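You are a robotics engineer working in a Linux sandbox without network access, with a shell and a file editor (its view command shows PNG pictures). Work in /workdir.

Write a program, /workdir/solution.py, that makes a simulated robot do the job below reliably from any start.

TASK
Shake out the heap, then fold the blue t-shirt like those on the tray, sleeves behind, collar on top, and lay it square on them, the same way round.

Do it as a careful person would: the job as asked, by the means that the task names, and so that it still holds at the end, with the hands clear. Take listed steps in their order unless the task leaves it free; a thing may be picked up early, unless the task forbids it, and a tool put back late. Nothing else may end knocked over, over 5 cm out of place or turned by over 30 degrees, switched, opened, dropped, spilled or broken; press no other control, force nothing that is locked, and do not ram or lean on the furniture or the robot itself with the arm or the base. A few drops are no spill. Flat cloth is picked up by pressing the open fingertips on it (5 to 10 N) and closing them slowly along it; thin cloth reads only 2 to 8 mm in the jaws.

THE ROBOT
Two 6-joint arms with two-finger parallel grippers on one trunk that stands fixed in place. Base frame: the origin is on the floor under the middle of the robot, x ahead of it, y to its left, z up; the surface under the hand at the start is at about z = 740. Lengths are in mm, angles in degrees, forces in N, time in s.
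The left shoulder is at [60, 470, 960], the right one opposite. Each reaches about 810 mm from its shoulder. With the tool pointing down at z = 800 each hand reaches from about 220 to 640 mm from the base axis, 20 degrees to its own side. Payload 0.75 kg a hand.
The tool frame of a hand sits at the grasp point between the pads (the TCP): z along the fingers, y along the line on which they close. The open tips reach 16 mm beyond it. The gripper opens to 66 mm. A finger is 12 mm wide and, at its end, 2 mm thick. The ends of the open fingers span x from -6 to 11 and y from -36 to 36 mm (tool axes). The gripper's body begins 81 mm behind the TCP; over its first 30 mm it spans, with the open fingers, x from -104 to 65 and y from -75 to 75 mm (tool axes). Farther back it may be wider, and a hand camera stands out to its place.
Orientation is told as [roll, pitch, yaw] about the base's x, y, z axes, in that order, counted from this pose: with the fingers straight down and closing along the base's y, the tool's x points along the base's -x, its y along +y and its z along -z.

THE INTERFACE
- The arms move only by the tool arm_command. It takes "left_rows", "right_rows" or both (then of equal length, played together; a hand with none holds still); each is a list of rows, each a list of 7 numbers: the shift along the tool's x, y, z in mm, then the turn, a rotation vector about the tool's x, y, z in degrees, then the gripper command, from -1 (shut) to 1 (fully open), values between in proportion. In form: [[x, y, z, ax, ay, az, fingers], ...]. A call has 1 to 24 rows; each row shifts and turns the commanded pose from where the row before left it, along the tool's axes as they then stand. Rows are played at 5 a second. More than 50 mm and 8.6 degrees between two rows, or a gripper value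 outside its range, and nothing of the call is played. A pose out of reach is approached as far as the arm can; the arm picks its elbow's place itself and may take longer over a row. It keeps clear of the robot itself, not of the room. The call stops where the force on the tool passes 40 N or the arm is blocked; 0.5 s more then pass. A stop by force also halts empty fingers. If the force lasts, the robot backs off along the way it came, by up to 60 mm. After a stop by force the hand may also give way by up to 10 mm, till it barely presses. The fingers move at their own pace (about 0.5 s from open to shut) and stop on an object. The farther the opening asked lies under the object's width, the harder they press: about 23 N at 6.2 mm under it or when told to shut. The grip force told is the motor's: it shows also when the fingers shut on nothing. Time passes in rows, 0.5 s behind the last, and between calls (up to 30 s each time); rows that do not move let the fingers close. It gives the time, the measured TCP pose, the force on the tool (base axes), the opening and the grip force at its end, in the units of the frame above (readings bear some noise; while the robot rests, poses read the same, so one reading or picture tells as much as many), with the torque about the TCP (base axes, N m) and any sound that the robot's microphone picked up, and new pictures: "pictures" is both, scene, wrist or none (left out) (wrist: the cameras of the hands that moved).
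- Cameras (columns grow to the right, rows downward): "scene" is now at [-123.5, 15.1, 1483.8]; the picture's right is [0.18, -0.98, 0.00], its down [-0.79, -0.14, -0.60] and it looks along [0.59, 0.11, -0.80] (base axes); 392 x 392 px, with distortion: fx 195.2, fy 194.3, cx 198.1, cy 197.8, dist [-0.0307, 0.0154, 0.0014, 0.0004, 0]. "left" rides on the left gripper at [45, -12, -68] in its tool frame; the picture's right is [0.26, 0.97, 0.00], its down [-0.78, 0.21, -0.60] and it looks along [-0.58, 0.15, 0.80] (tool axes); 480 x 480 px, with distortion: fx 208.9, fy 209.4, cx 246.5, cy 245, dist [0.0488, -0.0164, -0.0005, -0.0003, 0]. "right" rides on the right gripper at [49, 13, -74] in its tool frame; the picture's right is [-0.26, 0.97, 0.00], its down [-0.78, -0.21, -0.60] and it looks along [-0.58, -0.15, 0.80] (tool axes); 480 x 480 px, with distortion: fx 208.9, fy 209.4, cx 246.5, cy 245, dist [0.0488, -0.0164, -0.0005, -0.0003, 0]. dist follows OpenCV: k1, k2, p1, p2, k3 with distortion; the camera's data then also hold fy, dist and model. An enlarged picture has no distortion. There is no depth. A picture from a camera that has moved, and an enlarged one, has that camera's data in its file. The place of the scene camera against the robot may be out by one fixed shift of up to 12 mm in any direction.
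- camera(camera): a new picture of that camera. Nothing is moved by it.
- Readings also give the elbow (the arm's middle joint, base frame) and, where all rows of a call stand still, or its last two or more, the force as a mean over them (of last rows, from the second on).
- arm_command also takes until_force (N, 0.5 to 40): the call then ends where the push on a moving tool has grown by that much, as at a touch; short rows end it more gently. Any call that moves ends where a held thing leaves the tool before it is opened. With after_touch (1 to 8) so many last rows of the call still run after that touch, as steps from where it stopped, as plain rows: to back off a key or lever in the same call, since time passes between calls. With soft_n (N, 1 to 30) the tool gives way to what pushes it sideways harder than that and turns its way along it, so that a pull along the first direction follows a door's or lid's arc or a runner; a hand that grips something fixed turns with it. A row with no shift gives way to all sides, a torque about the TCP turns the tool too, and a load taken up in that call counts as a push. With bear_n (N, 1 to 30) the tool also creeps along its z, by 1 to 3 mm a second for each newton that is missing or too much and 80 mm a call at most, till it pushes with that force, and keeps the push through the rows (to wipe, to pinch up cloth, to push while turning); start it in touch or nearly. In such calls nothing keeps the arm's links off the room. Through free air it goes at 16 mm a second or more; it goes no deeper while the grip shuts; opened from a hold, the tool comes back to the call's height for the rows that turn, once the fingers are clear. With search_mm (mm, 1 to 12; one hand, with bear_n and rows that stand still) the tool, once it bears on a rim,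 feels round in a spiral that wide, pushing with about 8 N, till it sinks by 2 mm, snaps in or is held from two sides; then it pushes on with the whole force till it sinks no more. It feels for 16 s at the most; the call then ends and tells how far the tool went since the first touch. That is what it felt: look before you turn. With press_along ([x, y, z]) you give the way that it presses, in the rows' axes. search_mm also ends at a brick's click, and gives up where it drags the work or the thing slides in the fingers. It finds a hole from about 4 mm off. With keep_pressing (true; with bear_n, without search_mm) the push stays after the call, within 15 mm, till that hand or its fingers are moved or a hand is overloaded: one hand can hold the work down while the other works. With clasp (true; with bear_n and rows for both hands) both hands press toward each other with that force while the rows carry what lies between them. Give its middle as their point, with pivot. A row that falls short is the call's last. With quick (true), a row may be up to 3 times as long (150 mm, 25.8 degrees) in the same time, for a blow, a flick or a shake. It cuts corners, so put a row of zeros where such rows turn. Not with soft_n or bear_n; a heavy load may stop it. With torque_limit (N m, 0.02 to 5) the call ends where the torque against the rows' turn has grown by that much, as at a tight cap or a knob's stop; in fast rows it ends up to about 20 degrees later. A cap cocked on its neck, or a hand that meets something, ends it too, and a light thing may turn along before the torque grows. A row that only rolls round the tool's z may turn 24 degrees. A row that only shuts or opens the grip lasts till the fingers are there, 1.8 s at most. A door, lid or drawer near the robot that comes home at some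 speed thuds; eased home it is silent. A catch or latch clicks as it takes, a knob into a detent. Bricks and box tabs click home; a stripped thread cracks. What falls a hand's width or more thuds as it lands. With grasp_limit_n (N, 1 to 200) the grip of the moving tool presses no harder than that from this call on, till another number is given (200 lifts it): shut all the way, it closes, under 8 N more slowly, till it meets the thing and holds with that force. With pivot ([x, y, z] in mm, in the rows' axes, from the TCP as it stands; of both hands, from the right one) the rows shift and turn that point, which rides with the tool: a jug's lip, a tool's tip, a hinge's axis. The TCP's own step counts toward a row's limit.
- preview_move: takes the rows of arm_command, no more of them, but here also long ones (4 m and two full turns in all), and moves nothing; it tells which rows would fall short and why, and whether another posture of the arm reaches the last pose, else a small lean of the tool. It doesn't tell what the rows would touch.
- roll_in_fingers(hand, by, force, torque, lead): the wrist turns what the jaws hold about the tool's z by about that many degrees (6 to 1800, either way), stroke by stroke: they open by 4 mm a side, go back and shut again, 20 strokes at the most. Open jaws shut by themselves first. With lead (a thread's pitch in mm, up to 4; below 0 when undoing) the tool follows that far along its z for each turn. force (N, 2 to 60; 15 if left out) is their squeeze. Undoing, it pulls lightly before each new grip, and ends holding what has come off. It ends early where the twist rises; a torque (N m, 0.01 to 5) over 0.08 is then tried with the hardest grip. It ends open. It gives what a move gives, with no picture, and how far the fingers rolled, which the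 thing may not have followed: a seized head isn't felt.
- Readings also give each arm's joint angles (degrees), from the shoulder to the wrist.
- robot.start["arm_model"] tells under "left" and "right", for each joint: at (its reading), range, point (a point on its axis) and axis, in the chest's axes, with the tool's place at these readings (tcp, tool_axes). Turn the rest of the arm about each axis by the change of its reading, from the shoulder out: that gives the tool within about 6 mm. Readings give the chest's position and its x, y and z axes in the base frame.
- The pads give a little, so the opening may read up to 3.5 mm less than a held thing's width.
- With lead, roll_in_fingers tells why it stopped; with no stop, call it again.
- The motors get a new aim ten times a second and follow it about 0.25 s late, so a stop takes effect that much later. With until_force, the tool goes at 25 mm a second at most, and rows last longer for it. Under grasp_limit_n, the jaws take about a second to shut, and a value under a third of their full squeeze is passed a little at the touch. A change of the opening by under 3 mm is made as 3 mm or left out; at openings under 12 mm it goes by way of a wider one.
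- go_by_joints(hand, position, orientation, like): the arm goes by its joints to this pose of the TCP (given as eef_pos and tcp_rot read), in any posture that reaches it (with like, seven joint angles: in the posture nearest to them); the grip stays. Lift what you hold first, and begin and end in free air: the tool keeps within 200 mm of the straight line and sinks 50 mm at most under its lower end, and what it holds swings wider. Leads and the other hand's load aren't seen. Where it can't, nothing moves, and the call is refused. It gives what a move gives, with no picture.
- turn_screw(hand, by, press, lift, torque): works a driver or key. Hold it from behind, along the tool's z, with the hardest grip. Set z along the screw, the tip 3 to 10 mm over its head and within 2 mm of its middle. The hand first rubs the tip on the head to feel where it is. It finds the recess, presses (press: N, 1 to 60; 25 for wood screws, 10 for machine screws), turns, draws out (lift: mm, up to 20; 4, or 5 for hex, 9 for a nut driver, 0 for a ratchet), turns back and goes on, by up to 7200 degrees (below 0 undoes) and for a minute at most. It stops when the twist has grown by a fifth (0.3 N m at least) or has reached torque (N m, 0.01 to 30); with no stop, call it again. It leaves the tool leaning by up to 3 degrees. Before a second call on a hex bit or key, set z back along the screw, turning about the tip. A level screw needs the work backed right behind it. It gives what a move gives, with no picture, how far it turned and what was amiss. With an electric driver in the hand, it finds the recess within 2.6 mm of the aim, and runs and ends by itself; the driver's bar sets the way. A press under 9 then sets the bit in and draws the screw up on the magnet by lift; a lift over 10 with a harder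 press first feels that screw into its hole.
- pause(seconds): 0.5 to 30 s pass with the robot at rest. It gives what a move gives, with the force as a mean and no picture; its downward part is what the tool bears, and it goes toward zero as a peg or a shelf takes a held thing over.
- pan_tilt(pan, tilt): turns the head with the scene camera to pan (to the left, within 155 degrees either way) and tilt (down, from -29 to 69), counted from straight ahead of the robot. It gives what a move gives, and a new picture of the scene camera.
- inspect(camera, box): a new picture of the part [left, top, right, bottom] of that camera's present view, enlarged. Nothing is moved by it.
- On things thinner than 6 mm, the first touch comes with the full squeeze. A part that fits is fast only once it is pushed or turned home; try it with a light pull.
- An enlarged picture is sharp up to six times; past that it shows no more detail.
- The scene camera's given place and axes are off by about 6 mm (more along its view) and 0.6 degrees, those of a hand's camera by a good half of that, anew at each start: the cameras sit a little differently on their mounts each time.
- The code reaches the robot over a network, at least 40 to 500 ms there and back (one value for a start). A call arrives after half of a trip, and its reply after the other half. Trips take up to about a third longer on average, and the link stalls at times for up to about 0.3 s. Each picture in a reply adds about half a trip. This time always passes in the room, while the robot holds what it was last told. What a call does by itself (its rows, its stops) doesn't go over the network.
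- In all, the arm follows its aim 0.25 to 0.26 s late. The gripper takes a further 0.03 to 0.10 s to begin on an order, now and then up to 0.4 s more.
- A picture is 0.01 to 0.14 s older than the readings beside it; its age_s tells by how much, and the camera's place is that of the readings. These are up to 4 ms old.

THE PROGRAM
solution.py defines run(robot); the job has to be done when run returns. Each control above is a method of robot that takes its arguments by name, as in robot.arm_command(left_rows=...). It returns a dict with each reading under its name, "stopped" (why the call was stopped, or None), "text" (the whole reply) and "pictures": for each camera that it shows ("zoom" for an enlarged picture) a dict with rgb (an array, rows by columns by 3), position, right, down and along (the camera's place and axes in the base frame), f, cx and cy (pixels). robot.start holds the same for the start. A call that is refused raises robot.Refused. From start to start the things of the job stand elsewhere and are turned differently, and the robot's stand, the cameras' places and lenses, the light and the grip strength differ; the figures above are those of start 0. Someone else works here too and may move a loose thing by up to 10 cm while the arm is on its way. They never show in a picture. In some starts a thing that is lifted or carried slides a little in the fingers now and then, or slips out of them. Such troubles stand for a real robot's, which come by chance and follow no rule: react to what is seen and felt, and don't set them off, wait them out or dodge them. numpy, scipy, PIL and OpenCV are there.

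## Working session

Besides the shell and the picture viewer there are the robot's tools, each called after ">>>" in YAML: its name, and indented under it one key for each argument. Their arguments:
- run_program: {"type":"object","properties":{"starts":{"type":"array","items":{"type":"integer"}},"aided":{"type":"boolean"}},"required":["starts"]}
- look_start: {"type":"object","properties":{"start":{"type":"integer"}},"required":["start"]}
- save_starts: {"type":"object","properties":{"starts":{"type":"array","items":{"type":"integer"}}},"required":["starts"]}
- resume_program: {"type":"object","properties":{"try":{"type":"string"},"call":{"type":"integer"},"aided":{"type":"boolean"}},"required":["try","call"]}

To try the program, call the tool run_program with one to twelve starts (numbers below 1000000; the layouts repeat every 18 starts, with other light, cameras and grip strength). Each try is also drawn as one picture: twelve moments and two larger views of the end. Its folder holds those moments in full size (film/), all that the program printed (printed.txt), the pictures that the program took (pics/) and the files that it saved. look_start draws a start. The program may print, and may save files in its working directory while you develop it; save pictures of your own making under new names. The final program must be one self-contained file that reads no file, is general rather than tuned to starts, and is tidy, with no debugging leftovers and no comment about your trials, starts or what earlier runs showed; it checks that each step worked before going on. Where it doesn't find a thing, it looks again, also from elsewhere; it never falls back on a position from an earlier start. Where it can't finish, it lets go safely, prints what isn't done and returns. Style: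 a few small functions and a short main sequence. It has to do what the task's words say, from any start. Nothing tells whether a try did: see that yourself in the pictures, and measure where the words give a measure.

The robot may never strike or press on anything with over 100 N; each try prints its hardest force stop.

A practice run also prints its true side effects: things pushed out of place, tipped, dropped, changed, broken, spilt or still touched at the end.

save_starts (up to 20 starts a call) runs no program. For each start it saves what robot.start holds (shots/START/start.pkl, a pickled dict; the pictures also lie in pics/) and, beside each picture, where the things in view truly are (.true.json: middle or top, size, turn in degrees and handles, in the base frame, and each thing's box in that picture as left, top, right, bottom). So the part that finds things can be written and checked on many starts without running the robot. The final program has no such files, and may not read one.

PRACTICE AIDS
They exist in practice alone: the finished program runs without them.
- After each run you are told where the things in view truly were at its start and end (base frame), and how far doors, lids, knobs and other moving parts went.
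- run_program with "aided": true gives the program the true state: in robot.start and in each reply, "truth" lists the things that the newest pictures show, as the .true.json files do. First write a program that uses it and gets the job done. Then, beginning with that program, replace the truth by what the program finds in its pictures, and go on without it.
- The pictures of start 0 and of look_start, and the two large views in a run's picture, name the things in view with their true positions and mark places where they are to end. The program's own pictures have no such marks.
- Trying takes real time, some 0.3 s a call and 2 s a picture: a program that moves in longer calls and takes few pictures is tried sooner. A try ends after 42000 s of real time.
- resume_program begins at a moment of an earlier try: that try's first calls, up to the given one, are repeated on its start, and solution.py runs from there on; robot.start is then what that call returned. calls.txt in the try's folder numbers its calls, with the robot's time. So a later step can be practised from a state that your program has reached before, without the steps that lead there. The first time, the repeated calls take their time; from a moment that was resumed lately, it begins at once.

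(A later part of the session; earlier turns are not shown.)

View /workdir/tmp/a.png

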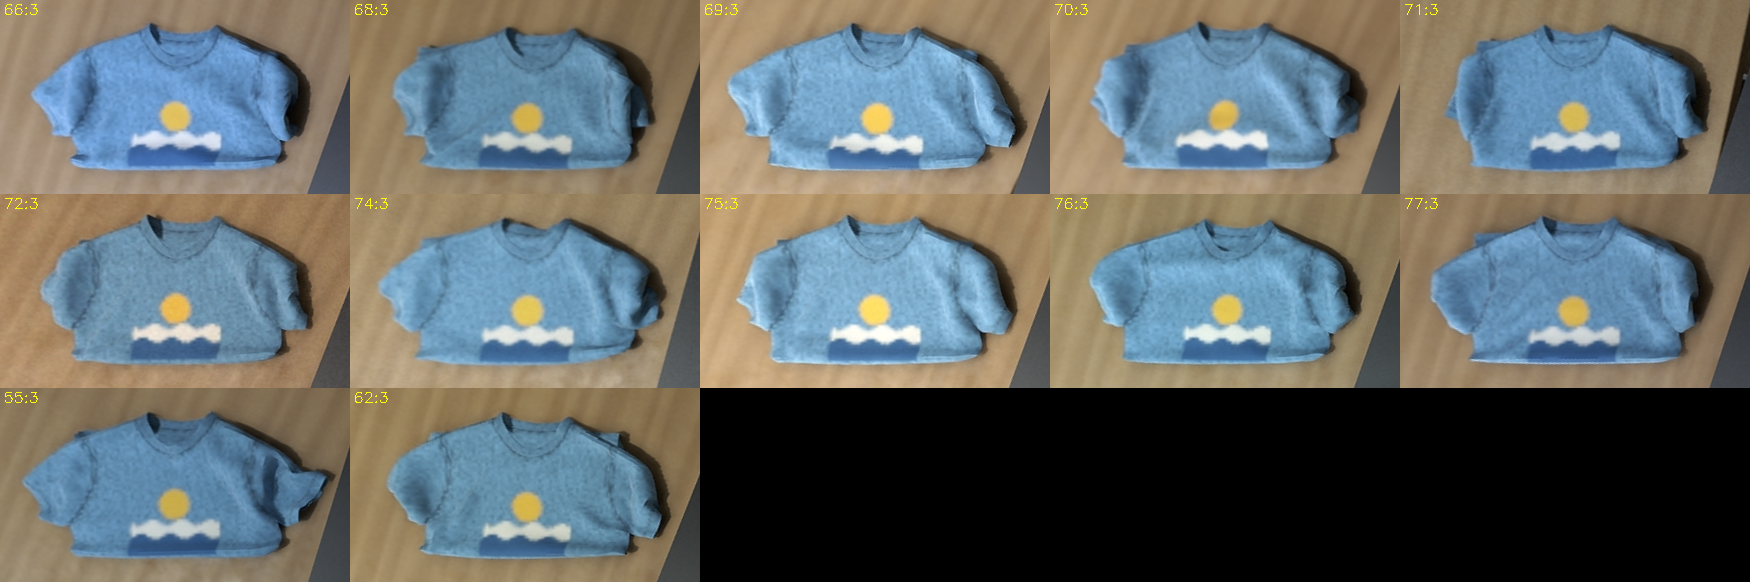

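```bash
cd /workdir && wc dev/base.py dev/steps.py && cat dev/base.py
```

```text
  592  3466 28127 dev/base.py
  436  2549 20018 dev/steps.py
 1028  6015 48145 total
"""Shake out the blue t-shirt, fold it like those on the tray and lay it on them."""
import contextlib
import itertools

import cv2
import numpy as np
from scipy import ndimage, optimize
from scipy.spatial.transform import Rotation

HANDS = ("left", "right")
SIDE = {"left": 1, "right": -1}
TABLE = 740.0
FINGERTIP = 16.0                    # from the TCP to the ends of the fingers
WRIST = 216.0                       # from the wrist joint to the ends of the fingers
UPPER_ARM, FOREARM = 306.0, 300.0
DECK_X, DECK_Z = 182.0, 860.0       # front edge and top of the plate that the arms stand on
FINGERS_DOWN = np.diag([-1.0, 1.0, -1.0])
# Balls that enclose a gripper: x, y, z from the fingertips in tool axes, and radius.
GRIPPER = np.array([[0, 48, -112, 32], [0, -48, -112, 32], [0, 0, -115, 38], [-95, 0, -135, 32],
                    [53, 0, -90, 17], [0, 0, -170, 36], [0, 0, -220, 45], [0, 0, -45, 35]], float)
MAP_CORNER, MAP_CELL, MAP_SHAPE = np.array([150.0, -760.0]), 2.0, (420, 680)
MAP = np.moveaxis(np.indices(MAP_SHAPE), 0, -1) * MAP_CELL + MAP_CORNER


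class Setback(Exception):
    """A step did not work out."""


class Unseen(Setback):
    """Something does not show in the picture."""


class Stuck(Setback):
    """A step has failed so often that it is given up."""


def vec(*values):
    return np.array(values, float)


def unit(v):
    return v / (np.linalg.norm(v, axis=-1, keepdims=True) + 1e-9)


def heading(v):
    return np.degrees(np.arctan2(v[1], v[0]))


def toward(angle):
    return vec(np.cos(np.radians(angle)), np.sin(np.radians(angle)))


def wrap(angle, period=360):
    return (angle + period / 2) % period - period / 2


def above(xy, height):
    return vec(xy[0], xy[1], TABLE + height)


# ---------------------------------------------------------------- arm geometry

def shoulder(hand):
    return vec(60, 470 * SIDE[hand], 960)


def bearing(hand, point):
    return heading(point[:2] - shoulder(hand)[:2])


def tool(yaw, lean=0.0):
    """Fingers down and closing across yaw, their tips swung toward yaw by lean."""
    return Rotation.from_euler("ZY", [yaw, -lean], degrees=True).as_matrix() @ FINGERS_DOWN


def strain(hand, tip, fingers):
    """How far beyond its comfortable range the arm would be (below 0: within it), and the wrist's bend."""
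    wrist = tip - WRIST * fingers - shoulder(hand)
    span = np.linalg.norm(wrist, axis=-1)
    rise = np.arcsin(wrist[..., 2] / span)
    spread = np.arccos(np.minimum(span / (UPPER_ARM + FOREARM), 1))
    out, up, forearm = np.sum(unit(wrist[..., :2]) * fingers[..., :2], -1), fingers[..., 2], rise - spread
    bend = np.degrees(np.arctan2(out * np.sin(forearm) - up * np.cos(forearm), out * np.cos(forearm) + up * np.sin(forearm)))
    return np.max([span - 582, 3 * (13 - np.degrees(rise + spread)), bend - 116, 2 * (20 - bend)], 0), bend


def eased(hand, tip, axes):
    """The tool's axes, with the fingers swung away from the shoulder as far as it takes to reach tip."""
    hinge = vec(*toward(bearing(hand, tip) - 90), 0)
    options = Rotation.from_rotvec(np.outer(np.arange(0, 90, 0.5), hinge), degrees=True).as_matrix() @ axes
    return options[np.argmin(np.maximum(strain(hand, tip, options[:, :, 2])[0], 0))]


def balls(tip, axes):
    return tip + GRIPPER[:, :3] @ axes.T


def stances(hand, tip, closing=None, best_lean=5):
    """Ways (cost, yaw, lean) to set both fingertips down at tip, best closing along that heading."""
    out, straight = [], bearing(hand, tip)
    for swing, lean in itertools.product(range(-140, 141, 10), range(-35, 66, 5)):
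        axes = tool(straight + swing, lean)
        excess, bend = strain(hand, tip, axes[:, 2])
        if excess > 0 or (swing and bend < 25) or abs(swing) + abs(lean) > 160:
            continue
        centres = balls(tip, axes)
        off_deck = np.hypot(np.maximum(centres[:, 0] - DECK_X, 0), np.maximum(centres[:, 2] - DECK_Z - 60, 0))
        if np.all(off_deck > GRIPPER[:, 3] + 8):
            askew = 0 if closing is None else wrap(straight + swing + 90 - closing, 180)
            out.append((askew ** 2 + 0.3 * (lean - best_lean) ** 2 + 0.02 * swing ** 2, straight + swing, lean))
    return sorted(out)


def choose_stances(spots, level=0):
    """A (yaw, lean) for each hand at its (place, closing, lean) such that the grippers keep apart, if there is one."""
    options = {hand: stances(hand, above(xy, level), *wishes) for hand, (xy, *wishes) in spots.items()}
    if not all(options.values()):
        return None
    if len(options) == 1:
        return {hand: ways[0][1:] for hand, ways in options.items()}
    a, b = (np.array([balls(above(spots[hand][0], 0), tool(*way[1:])) for way in options[hand]]) for hand in HANDS)
    gaps = np.linalg.norm(a[:, None, :, None] - b[None, :, None], axis=-1) - GRIPPER[:, 3, None] - GRIPPER[:, 3]
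    cost = np.add.outer(*([way[0] for way in options[hand]] for hand in HANDS))
    cost[gaps.min((2, 3)) < 18] = np.inf
    if np.isinf(cost.min()):
        return None
    return {hand: options[hand][i][1:] for hand, i in zip(HANDS, np.unravel_index(cost.argmin(), cost.shape))}


# ---------------------------------------------------------------- the robot

class Rig:
    """Moves the fingertips to places as the scene camera sees them."""

    def __init__(self, robot):
        self.robot, self.reply = robot, robot.start
        self.bias = {hand: np.zeros(3) for hand in HANDS}
        self.aim = {hand: self.measured(hand) for hand in HANDS}
        self.jaws = {hand: 66.0 if self.opening(hand) > 30 else 0.0 for hand in HANDS}
        self.stance = {}
        self.last_held = np.zeros((2, 2))
        self.camera_shift = np.zeros(3)
        self.head = self.wood = None
        self.pans = itertools.cycle([-8, -28, 10])

    def measured(self, hand):
        axes = Rotation.from_euler("xyz", self.reply[hand + "_tcp_rot"], degrees=True).as_matrix() @ FINGERS_DOWN
        return self.reply[hand + "_eef_pos"] + FINGERTIP * axes[:, 2] + self.bias[hand], axes

    def opening(self, hand):
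        return self.reply[hand + "_opening"]

    def tip(self, hand):
        return self.aim[hand][0]

    def play(self, paths, **options):
        """Send one row for each (tip, axes, jaws) in the hands' paths."""
        for first in range(0, len(next(iter(paths.values()))), 24):
            parts = {hand: [self.aim[hand], *path[first:first + 24]] for hand, path in paths.items()}
            rows = {hand + "_rows": [row(a, b) for a, b in zip(part, part[1:])] for hand, part in parts.items()}
            self.reply = self.robot.arm_command(**rows, **options)
            for hand, part in parts.items():
                self.aim[hand], self.jaws[hand] = part[-1][:2], part[-1][2]
            missed = max(np.linalg.norm(self.measured(hand)[0] - self.tip(hand)) for hand in paths)
            failed = self.reply["stopped"] or ("out of reach" in self.reply["text"] and missed > 35 and "out of reach")
            if failed or "bear_n" in options:
                self.aim.update({hand: self.measured(hand) for hand in paths})
            if failed:
                raise Setback(f"a move was cut short ({failed})")

    def line(self, hand, start, goal, rows):
        turn = Rotation.from_matrix(start[1].T @ eased(hand, *goal[:2])).as_rotvec()
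        path = []
        for share in np.arange(1, rows + 1) / rows:
            tip = start[0] + share * (goal[0] - start[0])
            axes = eased(hand, tip, start[1] @ Rotation.from_rotvec(share * turn).as_matrix())
            path.append((tip, axes, goal[2] if len(goal) > 2 else start[2]))
        return path

    def move(self, *waypoints, speed=220, rest=0, **options):
        """Go through waypoints, each a dict of hand: (tip, axes) or (tip, axes, jaws), at speed mm/s."""
        paths = {hand: [(*self.aim[hand], self.jaws[hand])] for hand in waypoints[0]}
        most = 3 if options.get("quick") else 1
        for waypoint in waypoints:
            way = max(np.linalg.norm(goal[0] - paths[hand][-1][0]) for hand, goal in waypoint.items())
            for rows in range(max(1, int(np.ceil(way * 5 / speed))), 80):
                legs = {hand: self.line(hand, paths[hand][-1], goal, rows) for hand, goal in waypoint.items()}
                if all(row_size(a, b) < most for hand, leg in legs.items() for a, b in zip(paths[hand][-1:] + leg, leg)):
                    break
            for hand, leg in legs.items():
                paths[hand] += leg
        self.play({hand: path[1:] + path[-1:] * rest for hand, path in paths.items()}, **options)

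    def set_jaws(self, hands, widths, **options):
        self.play({hand: [(*self.aim[hand], width) for width in widths] for hand in hands}, **options)

    def zoom(self, centre, radius):
        """An enlarged scene picture of what lies within radius of centre."""
        half = self.head["f"] * radius / ((centre - self.head["position"]) @ self.head["along"])
        middle = np.clip(project(self.head, centre + self.camera_shift), half, len(self.head["rgb"]) - 1 - half)
        box = [int(round(v)) for v in (*(middle - half), *(middle + half))]
        picture = dict(self.robot.inspect(camera="scene", box=box)["pictures"]["zoom"])
        picture["position"] = picture["position"] - self.camera_shift
        return picture


def row(a, b):
    """The row that leads from pose a to pose b."""
< truncated lines 250-340 >
....norm(self.cells - point, axis=1) < radius].mean(0)

    def corners(self):
        """The rim's outward corners, each with the share of its surroundings that the region covers."""
        before, after = unit(np.roll(self.rim, 9, 0) - self.rim), unit(np.roll(self.rim, -9, 0) - self.rim)
        sharp = np.degrees(np.arccos(np.clip(-np.sum(before * after, 1), -1, 1)))
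        sharp[self.depth(self.rim + 8 * unit(before + after)) < 0] = 0
        sharp = ndimage.gaussian_filter1d(sharp, 1, mode="wrap")
        peaks = (sharp == ndimage.maximum_filter1d(sharp, 21, mode="wrap")) & (sharp > 25)
        return [(point, np.sum(np.linalg.norm(self.cells - point, axis=1) < 35) * MAP_CELL ** 2 / (np.pi * 35 ** 2))
                for point in self.rim[peaks]]


def edge_points(*corners):
    """Points every 10 mm along a line through corners (s, t), and their mirror images."""
    legs = [np.linspace(a, b, int(np.linalg.norm(np.subtract(a, b)) / 10) + 1) for a, b in zip(corners, corners[1:])]
    return np.vstack(legs + [leg * (1, -1) for leg in legs])


def match(patch, frame, points, slack=10):
    """The share of the frame's points that lie on the patch's rim."""
    return float(np.mean(np.exp(-(patch.depth(frame.place(points)) / slack) ** 2)))


def best_frame(score, poses):
    """The frame with the highest score(frame, slack), sought from each of the poses."""
    def refine(pose, slack):
        start = np.vstack([pose, pose + np.diag([slack, slack, slack / 4])])
        return optimize.minimize(lambda p: -score(Frame(*p), slack), pose, method="Nelder-Mead",
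                                 options={"initial_simplex": start, "xatol": 0.5, "fatol": 0.005}).x

    return max((Frame(*refine(refine(pose, 30), 12)) for pose in poses), key=lambda frame: score(frame, 12))


# ---------------------------------------------------------------- finding the shirt and the tray

HALF_WIDTH = 162.0
HEM = edge_points((0, 5), (0, HALF_WIDTH - 15))
SIDES = edge_points((15, HALF_WIDTH), (170, HALF_WIDTH))
BODY = edge_points((30, 130), (160, 130), (160, 0), (30, 0), (30, 130))
TRAY_RIM = edge_points((-138, 5), (-138, 116), (138, 116), (138, 5))
PILE_EDGE = np.vstack([edge_points((-115, 5), (-115, 85)), edge_points((-100, 96), (80, 96)), edge_points((100, 85), (114, 55))])
PILE_LENGTH, PILE_WIDTH, PILE_HEIGHT = 229.0, 189.0, 47.0


def sun_within(picture, wood, region, height):
    """The middle of the sun that is printed on a shirt's front, if it shows in that region of the map."""
    red, _, blue = tones(picture, wood)
    sun = largest(ndimage.binary_opening(region & from_above(picture, (blue - red < -0.35) & (red > -0.2), height), iterations=2))
    return Patch(sun).centre if sun.sum() * MAP_CELL ** 2 > 500 else None


def look(rig, height=5):
    """The blue shirt's patch on the table's map, with the place of its sun."""
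    for radius in (380, 620):
        picture = rig.zoom(above((480, 40), height), radius)
        mask = largest(from_above(picture, blue_cloth(picture, rig.wood), height))
        if mask.sum() * MAP_CELL ** 2 > 10000:
            shirt = Patch(mask)
            shirt.sun = sun_within(picture, rig.wood, hull(mask), height)
            return shirt
    raise Unseen("the blue t-shirt is not in view")


def look_at_pile(rig, pile, thickness):
    """All blue cloth that shows on and around the pile, with the places of its sun and of dark creases."""
    height = PILE_HEIGHT + thickness
    picture = rig.zoom(above(pile.origin, height), 230)
    mask = from_above(picture, blue_cloth(picture, rig.wood), height) & (np.linalg.norm(MAP - pile.origin, axis=-1) < 230)
    mask = ndimage.binary_opening(mask, iterations=2)
    if mask.sum() * MAP_CELL ** 2 < 10000:
        raise Setback("the t-shirt does not lie on the pile")
    shirt, green = Patch(mask), tones(picture, rig.wood)[1]
    shirt.sun = sun_within(picture, rig.wood, hull(mask), height)
    shirt.creases = MAP[from_above(picture, ndimage.grey_closing(green, 13) - green > 0.2, height) & (shirt.depths > 5)]
    return shirt


def find_hem(shirt):
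    """The frame at the middle of the hem, s toward the collar, that best explains the outline."""
    def score(frame, slack):
        overhang = np.mean(np.minimum(shirt.depth(frame.place(BODY)), 0))
        return match(shirt, frame, HEM, slack) + match(shirt, frame, SIDES, slack) + overhang / 10

    outline = cv2.approxPolyDP(cv2.convexHull(shirt.rim.astype(np.float32)), 12, True)[:, 0].astype(float)
    poses = []
    for a, b in zip(outline, np.roll(outline, 1, 0)):
        angle = heading(b - a) + 90
        poses.append(vec(*(a + b) / 2, wrap(angle + 180 * (toward(angle) @ (shirt.centre - a) < 0))))
    return best_frame(score, poses)


def find_half_fold(shirt):
    """The frame at the middle of the fold across the shirt, s toward the collar."""
    start = Frame(*shirt.sun, HALF_PLACE.angle)
    fold = best_frame(lambda frame, slack: match(shirt, frame, HEM, slack), [vec(*start.at(-85, 0), start.angle)])
    right, left = sides_at(shirt, fold, 14)
    return Frame(*fold.at(0, np.median([(right + left) / 2, *(fold.local(shirt.sun)[1] + vec(-3, 3))])), fold.angle)


def sides_at(shirt, frame, s):
    cells = frame.local(shirt.cells)
    across = cells[np.abs(cells[:, 0] - s) < 6, 1]
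    return (across.min(), across.max()) if len(across) else (0.0, 0.0)


def collar_at(shirt, frame):
    cells = frame.local(shirt.cells)
    return cells[np.abs(cells[:, 1]) < 80, 0].max(initial=0)


def tray_edge(picture, wood):
    """The pixels at which the dark brown tray borders on the table, and those of the bare table."""
    red, green, blue = tones(picture, wood)
    brown = ndimage.binary_opening((red - green > 0.17) & (green < -0.75) & (green - blue < 0.45))
    table = ndimage.binary_opening((np.abs(red - green) < 0.15) & (np.abs(green - blue) < 0.3), iterations=2)
    return brown & ndimage.binary_dilation(table, iterations=4), table & (np.abs(blue - red) < 0.2) & (green > -0.6)


def fit_tray(edge, bare, near, reach, turn):
    """The tray's outline that fits the edge best and keeps off the bare table, within reach and turn of a frame."""
    def score(frame, slack):
        astray = np.mean(np.clip(bare.depth(frame.place(0.97 * TRAY_RIM)) / (2 * slack), 0, 1))
        return match(edge, frame, TRAY_RIM, slack) - astray - (abs(frame.angle - near.angle) > turn + 12)

    shifts = np.arange(-reach, reach + 1, 25)
    poses = [near.pose + step for step in itertools.product(shifts, shifts, range(-turn, turn + 1, 15))]
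    return best_frame(score, sorted(poses, key=lambda pose: -score(Frame(*pose), 20))[:6])


def find_print(picture, wood, near):
    """The frame at the sun on the pile's top shirt, s away from the sea that is printed below it."""
    sun = sun_within(picture, wood, np.linalg.norm(MAP - near, axis=-1) < 85, PILE_HEIGHT)
    if sun is not None:
        sea = from_above(picture, blue_cloth(picture, wood), PILE_HEIGHT) & (np.linalg.norm(MAP - sun, axis=-1) < 125)
        if sea.any():
            return Frame(*sun, heading(sun - Patch(largest(sea)).centre))
    raise Unseen("the shirts on the tray are not in view")


def find_tray(rig, expected=None):
    """The frame at the tray's middle, s toward the collars of the shirts on it."""
    near = expected or Frame(450, -400, 0)
    for radius in (310 if expected else 385, 560):
        picture = rig.zoom(above(near.origin, 0), radius)
        masks = [from_above(picture, mask, 6) for mask in tray_edge(picture, rig.wood)]
        if all(mask.any() for mask in masks):
            edge, bare = map(Patch, masks)
            tray = fit_tray(edge, bare, near, radius - 185, 30 if expected else 90)
            if match(edge, tray, TRAY_RIM) > 0.22:
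                return tray if expected else fit_tray(edge, bare, find_print(picture, rig.wood, tray.origin), 50, 30)
    raise Unseen("the tray is not in view")


def find_rim(rig, rim):
    """Where along the frame's s axis the right hand's camera sees the reddish tray end and the table begin."""
    picture = rig.robot.inspect(camera="right", box=[106, 40, 386, 320])["pictures"]["zoom"]
    across, along = np.arange(-55, 56), np.arange(40)
    points = above(rim.origin, 3) + across[:, None, None] * vec(*rim.axes[0], 0) + along[:, None] * rig.aim["right"][1][:, 0]
    pixels = project(picture, points - rig.bias["right"]).astype(np.float32)
    colours = cv2.remap(picture["rgb"], pixels[..., 0], pixels[..., 1], cv2.INTER_LINEAR, borderMode=cv2.BORDER_REPLICATE)
    redness = ndimage.uniform_filter1d(np.log(colours.mean(1) + 4) @ (1, -1.5, 0.5), 3)
    edge = across[redness > np.median(redness[-15:]) + 0.1].max(initial=across[0])
    if abs(edge) > 38:
        raise Setback("the tray's rim is not under the fingers")
    return edge


def find_pile(rig, tray):
    """The frame at the middle of the top shirt on the tray."""
    picture = rig.zoom(above(tray.origin, 0), 240)
    red, _, blue = tones(picture, rig.wood)
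    pale = from_above(picture, (blue - red > 0.2) & (blue > -0.7), PILE_HEIGHT - 6) & np.all(np.abs(tray.local(MAP)) < (160, 135), -1)
    pale = largest(ndimage.binary_opening(pale, iterations=2))
    if pale.sum() * MAP_CELL ** 2 < 0.6 * PILE_LENGTH * PILE_WIDTH:
        raise Unseen("the shirts on the tray are not in view")
    patch = Patch(pale)
    return best_frame(lambda frame, slack: match(patch, frame, PILE_EDGE, slack), [tray.pose])


# ---------------------------------------------------------------- basic moves

def park(rig, hands=HANDS):
    rig.move({hand: (vec(320, 480 * SIDE[hand], 1050), tool(0), 66) for hand in hands}, speed=400, quick=True)


def sight(rig, hand):
    """How far from their reading the camera sees the shut fingertips."""
    tip, axes = rig.measured(hand)
    picture = rig.zoom(tip, 90)
    red, green, blue = tones(picture, rig.wood)
    dark = largest((np.maximum(green, blue) < -0.55) & (red < green + 0.05))
    seen = unproject(picture, np.argwhere(dark)[:, ::-1], tip[2]) - tip
    seen = seen[np.linalg.norm(seen, axis=1) < 40]
    if not len(seen):
        raise Unseen("the fingertips are not in view")
    along = seen @ unit(unproject(picture, project(picture, tip + 10 * axes[:, 2]), tip[2]) - tip)
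    return seen[along > along.max() - 2].mean(0)


def calibrate(rig):
    """Aim the head, learn the table's colour, and see where the camera puts each hand's fingertips."""
    rig.head = rig.robot.pan_tilt(pan=next(rig.pans), tilt=50)["pictures"]["scene"]
    spots = np.array([above(xy, 0) for xy in itertools.product(range(300, 700, 20), range(-250, 350, 20))])
    columns, rows = np.clip(np.round(project(rig.head, spots)), 0, len(rig.head["rgb"]) - 1).astype(int).T
    colours = rig.head["rgb"][rows, columns]
    rig.wood = np.median(colours[colours[:, 0] >= 0.9 * colours[:, 2]], 0)
    rig.move({hand: (vec(470, 135 * SIDE[hand], 925), tool(12 * SIDE[hand]), 0) for hand in HANDS}, rest=2)
    offsets = {hand: sight(rig, hand) for hand in HANDS}
    common = np.mean(list(offsets.values()), 0)
    rig.camera_shift += common
    for hand in HANDS:
        rig.bias[hand] += offsets[hand] - common
        rig.aim[hand] = (rig.tip(hand) + offsets[hand] - common, rig.aim[hand][1])
    park(rig)


def gather(rig, hands, jaws):
    """Press the open fingertips on the cloth and shut them along it."""
    rig.set_jaws(hands, [jaws] * 3, bear_n=6)
    for widths in ([jaws * 0.65, 14, 0], [8, 0], [0]):
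        with contextlib.suppress(Setback):      # a ridge that gives way ends the call as if it had slipped out
            return rig.set_jaws(hands, widths, bear_n=6)
    rig.set_jaws(hands, [0])


def pinch(rig, spots, jaws=40, level=0, wanted=1.8):
    """Pinch up the cloth at each hand's (place, closing heading, lean), again if it reads thinner than wanted."""
    chosen = choose_stances(spots, level)
    if not chosen:
        raise Setback("the hands cannot get at the cloth")
    rig.stance.update(chosen)

    def poses(height):
        return {hand: (above(spots[hand][0], level + height), tool(*way), jaws) for hand, way in chosen.items()}

    rig.move(poses(130), speed=400, quick=True)
    rig.move(poses(40), poses(8), speed=160)
    gather(rig, spots, jaws)
    for _ in range(2):
        thin = [hand for hand in spots if rig.opening(hand) < wanted]
        if thin:
            gather(rig, thin, jaws)
    if any(rig.opening(hand) < 1.8 for hand in spots):
        let_go(rig, list(spots), jaws)
        raise Setback("a pinch caught too little cloth")


def let_go(rig, hands=HANDS, jaws=30):
    if len(hands) == 2:
        rig.last_held = np.array([rig.tip(hand)[:2] for hand in HANDS])
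    rig.stance = {hand: way for hand, way in rig.stance.items() if hand not in hands}
    rig.set_jaws(hands, [jaws])
    rig.move({hand: (rig.tip(hand) - 45 * rig.aim[hand][1][:, 2], rig.aim[hand][1]) for hand in hands},
             {hand: (rig.tip(hand) - 60 * rig.aim[hand][1][:, 2] + vec(0, 0, 70), rig.aim[hand][1]) for hand in hands})
    park(rig, hands)


class Hold:
    """Cloth held in the hands that have pinched it."""

    def __init__(self, rig):
        tips = [rig.tip(hand)[:2] for hand in HANDS if hand in rig.stance]
        self.rig, self.gap = rig, np.linalg.norm(tips[0] - tips[-1])
        self.start = Frame(*np.mean(tips, 0), wrap(heading(tips[0] - tips[-1]) - 90))
        self.stance = {hand: (yaw - self.start.angle, lean) for hand, (yaw, lean) in rig.stance.items()}
        self.trim = {hand: np.zeros(3) for hand in HANDS}

    def at(self, frame, s, height, roll=0):
        """Poses to the left and right of the frame's s axis, the fingertips swung along it by roll."""
        swing = Rotation.from_rotvec(vec(*frame.axes[1], 0) * -roll, degrees=True).as_matrix()
        return {hand: (above(frame.at(s, SIDE[hand] * self.gap / 2), height) + self.trim[hand],
                       swing @ tool(yaw + frame.angle, lean)) for hand, (yaw, lean) in self.stance.items()}

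    def go(self, frame, *points, **options):
        self.rig.move(*[self.at(frame, *point) for point in points], **options)
        if min(self.rig.opening(hand) for hand in self.stance) < 0.6:
            raise Setback("the cloth slipped out of the fingers")

    def learn_sag(self):
        """From now on aim beyond each place by as much as the soft arms fall short at present."""
        self.trim = {hand: np.clip(self.rig.tip(hand) - self.rig.measured(hand)[0], -25, 25) for hand in HANDS}

    def shake(self, frame, s, height):
        self.go(frame, *[(s + 35, height - 45), (s - 35, height + 25)] * 3, (s, height), speed=700, quick=True, rest=2)

    def stretch(self, frame, s, height, most):
        while self.gap < most:
            self.gap += 30
            self.go(frame, (s, height))
            reached = np.linalg.norm(self.rig.measured("left")[0] - self.rig.measured("right")[0])
            if self.gap - reached > 16:
                self.gap = reached - 15
                return
```

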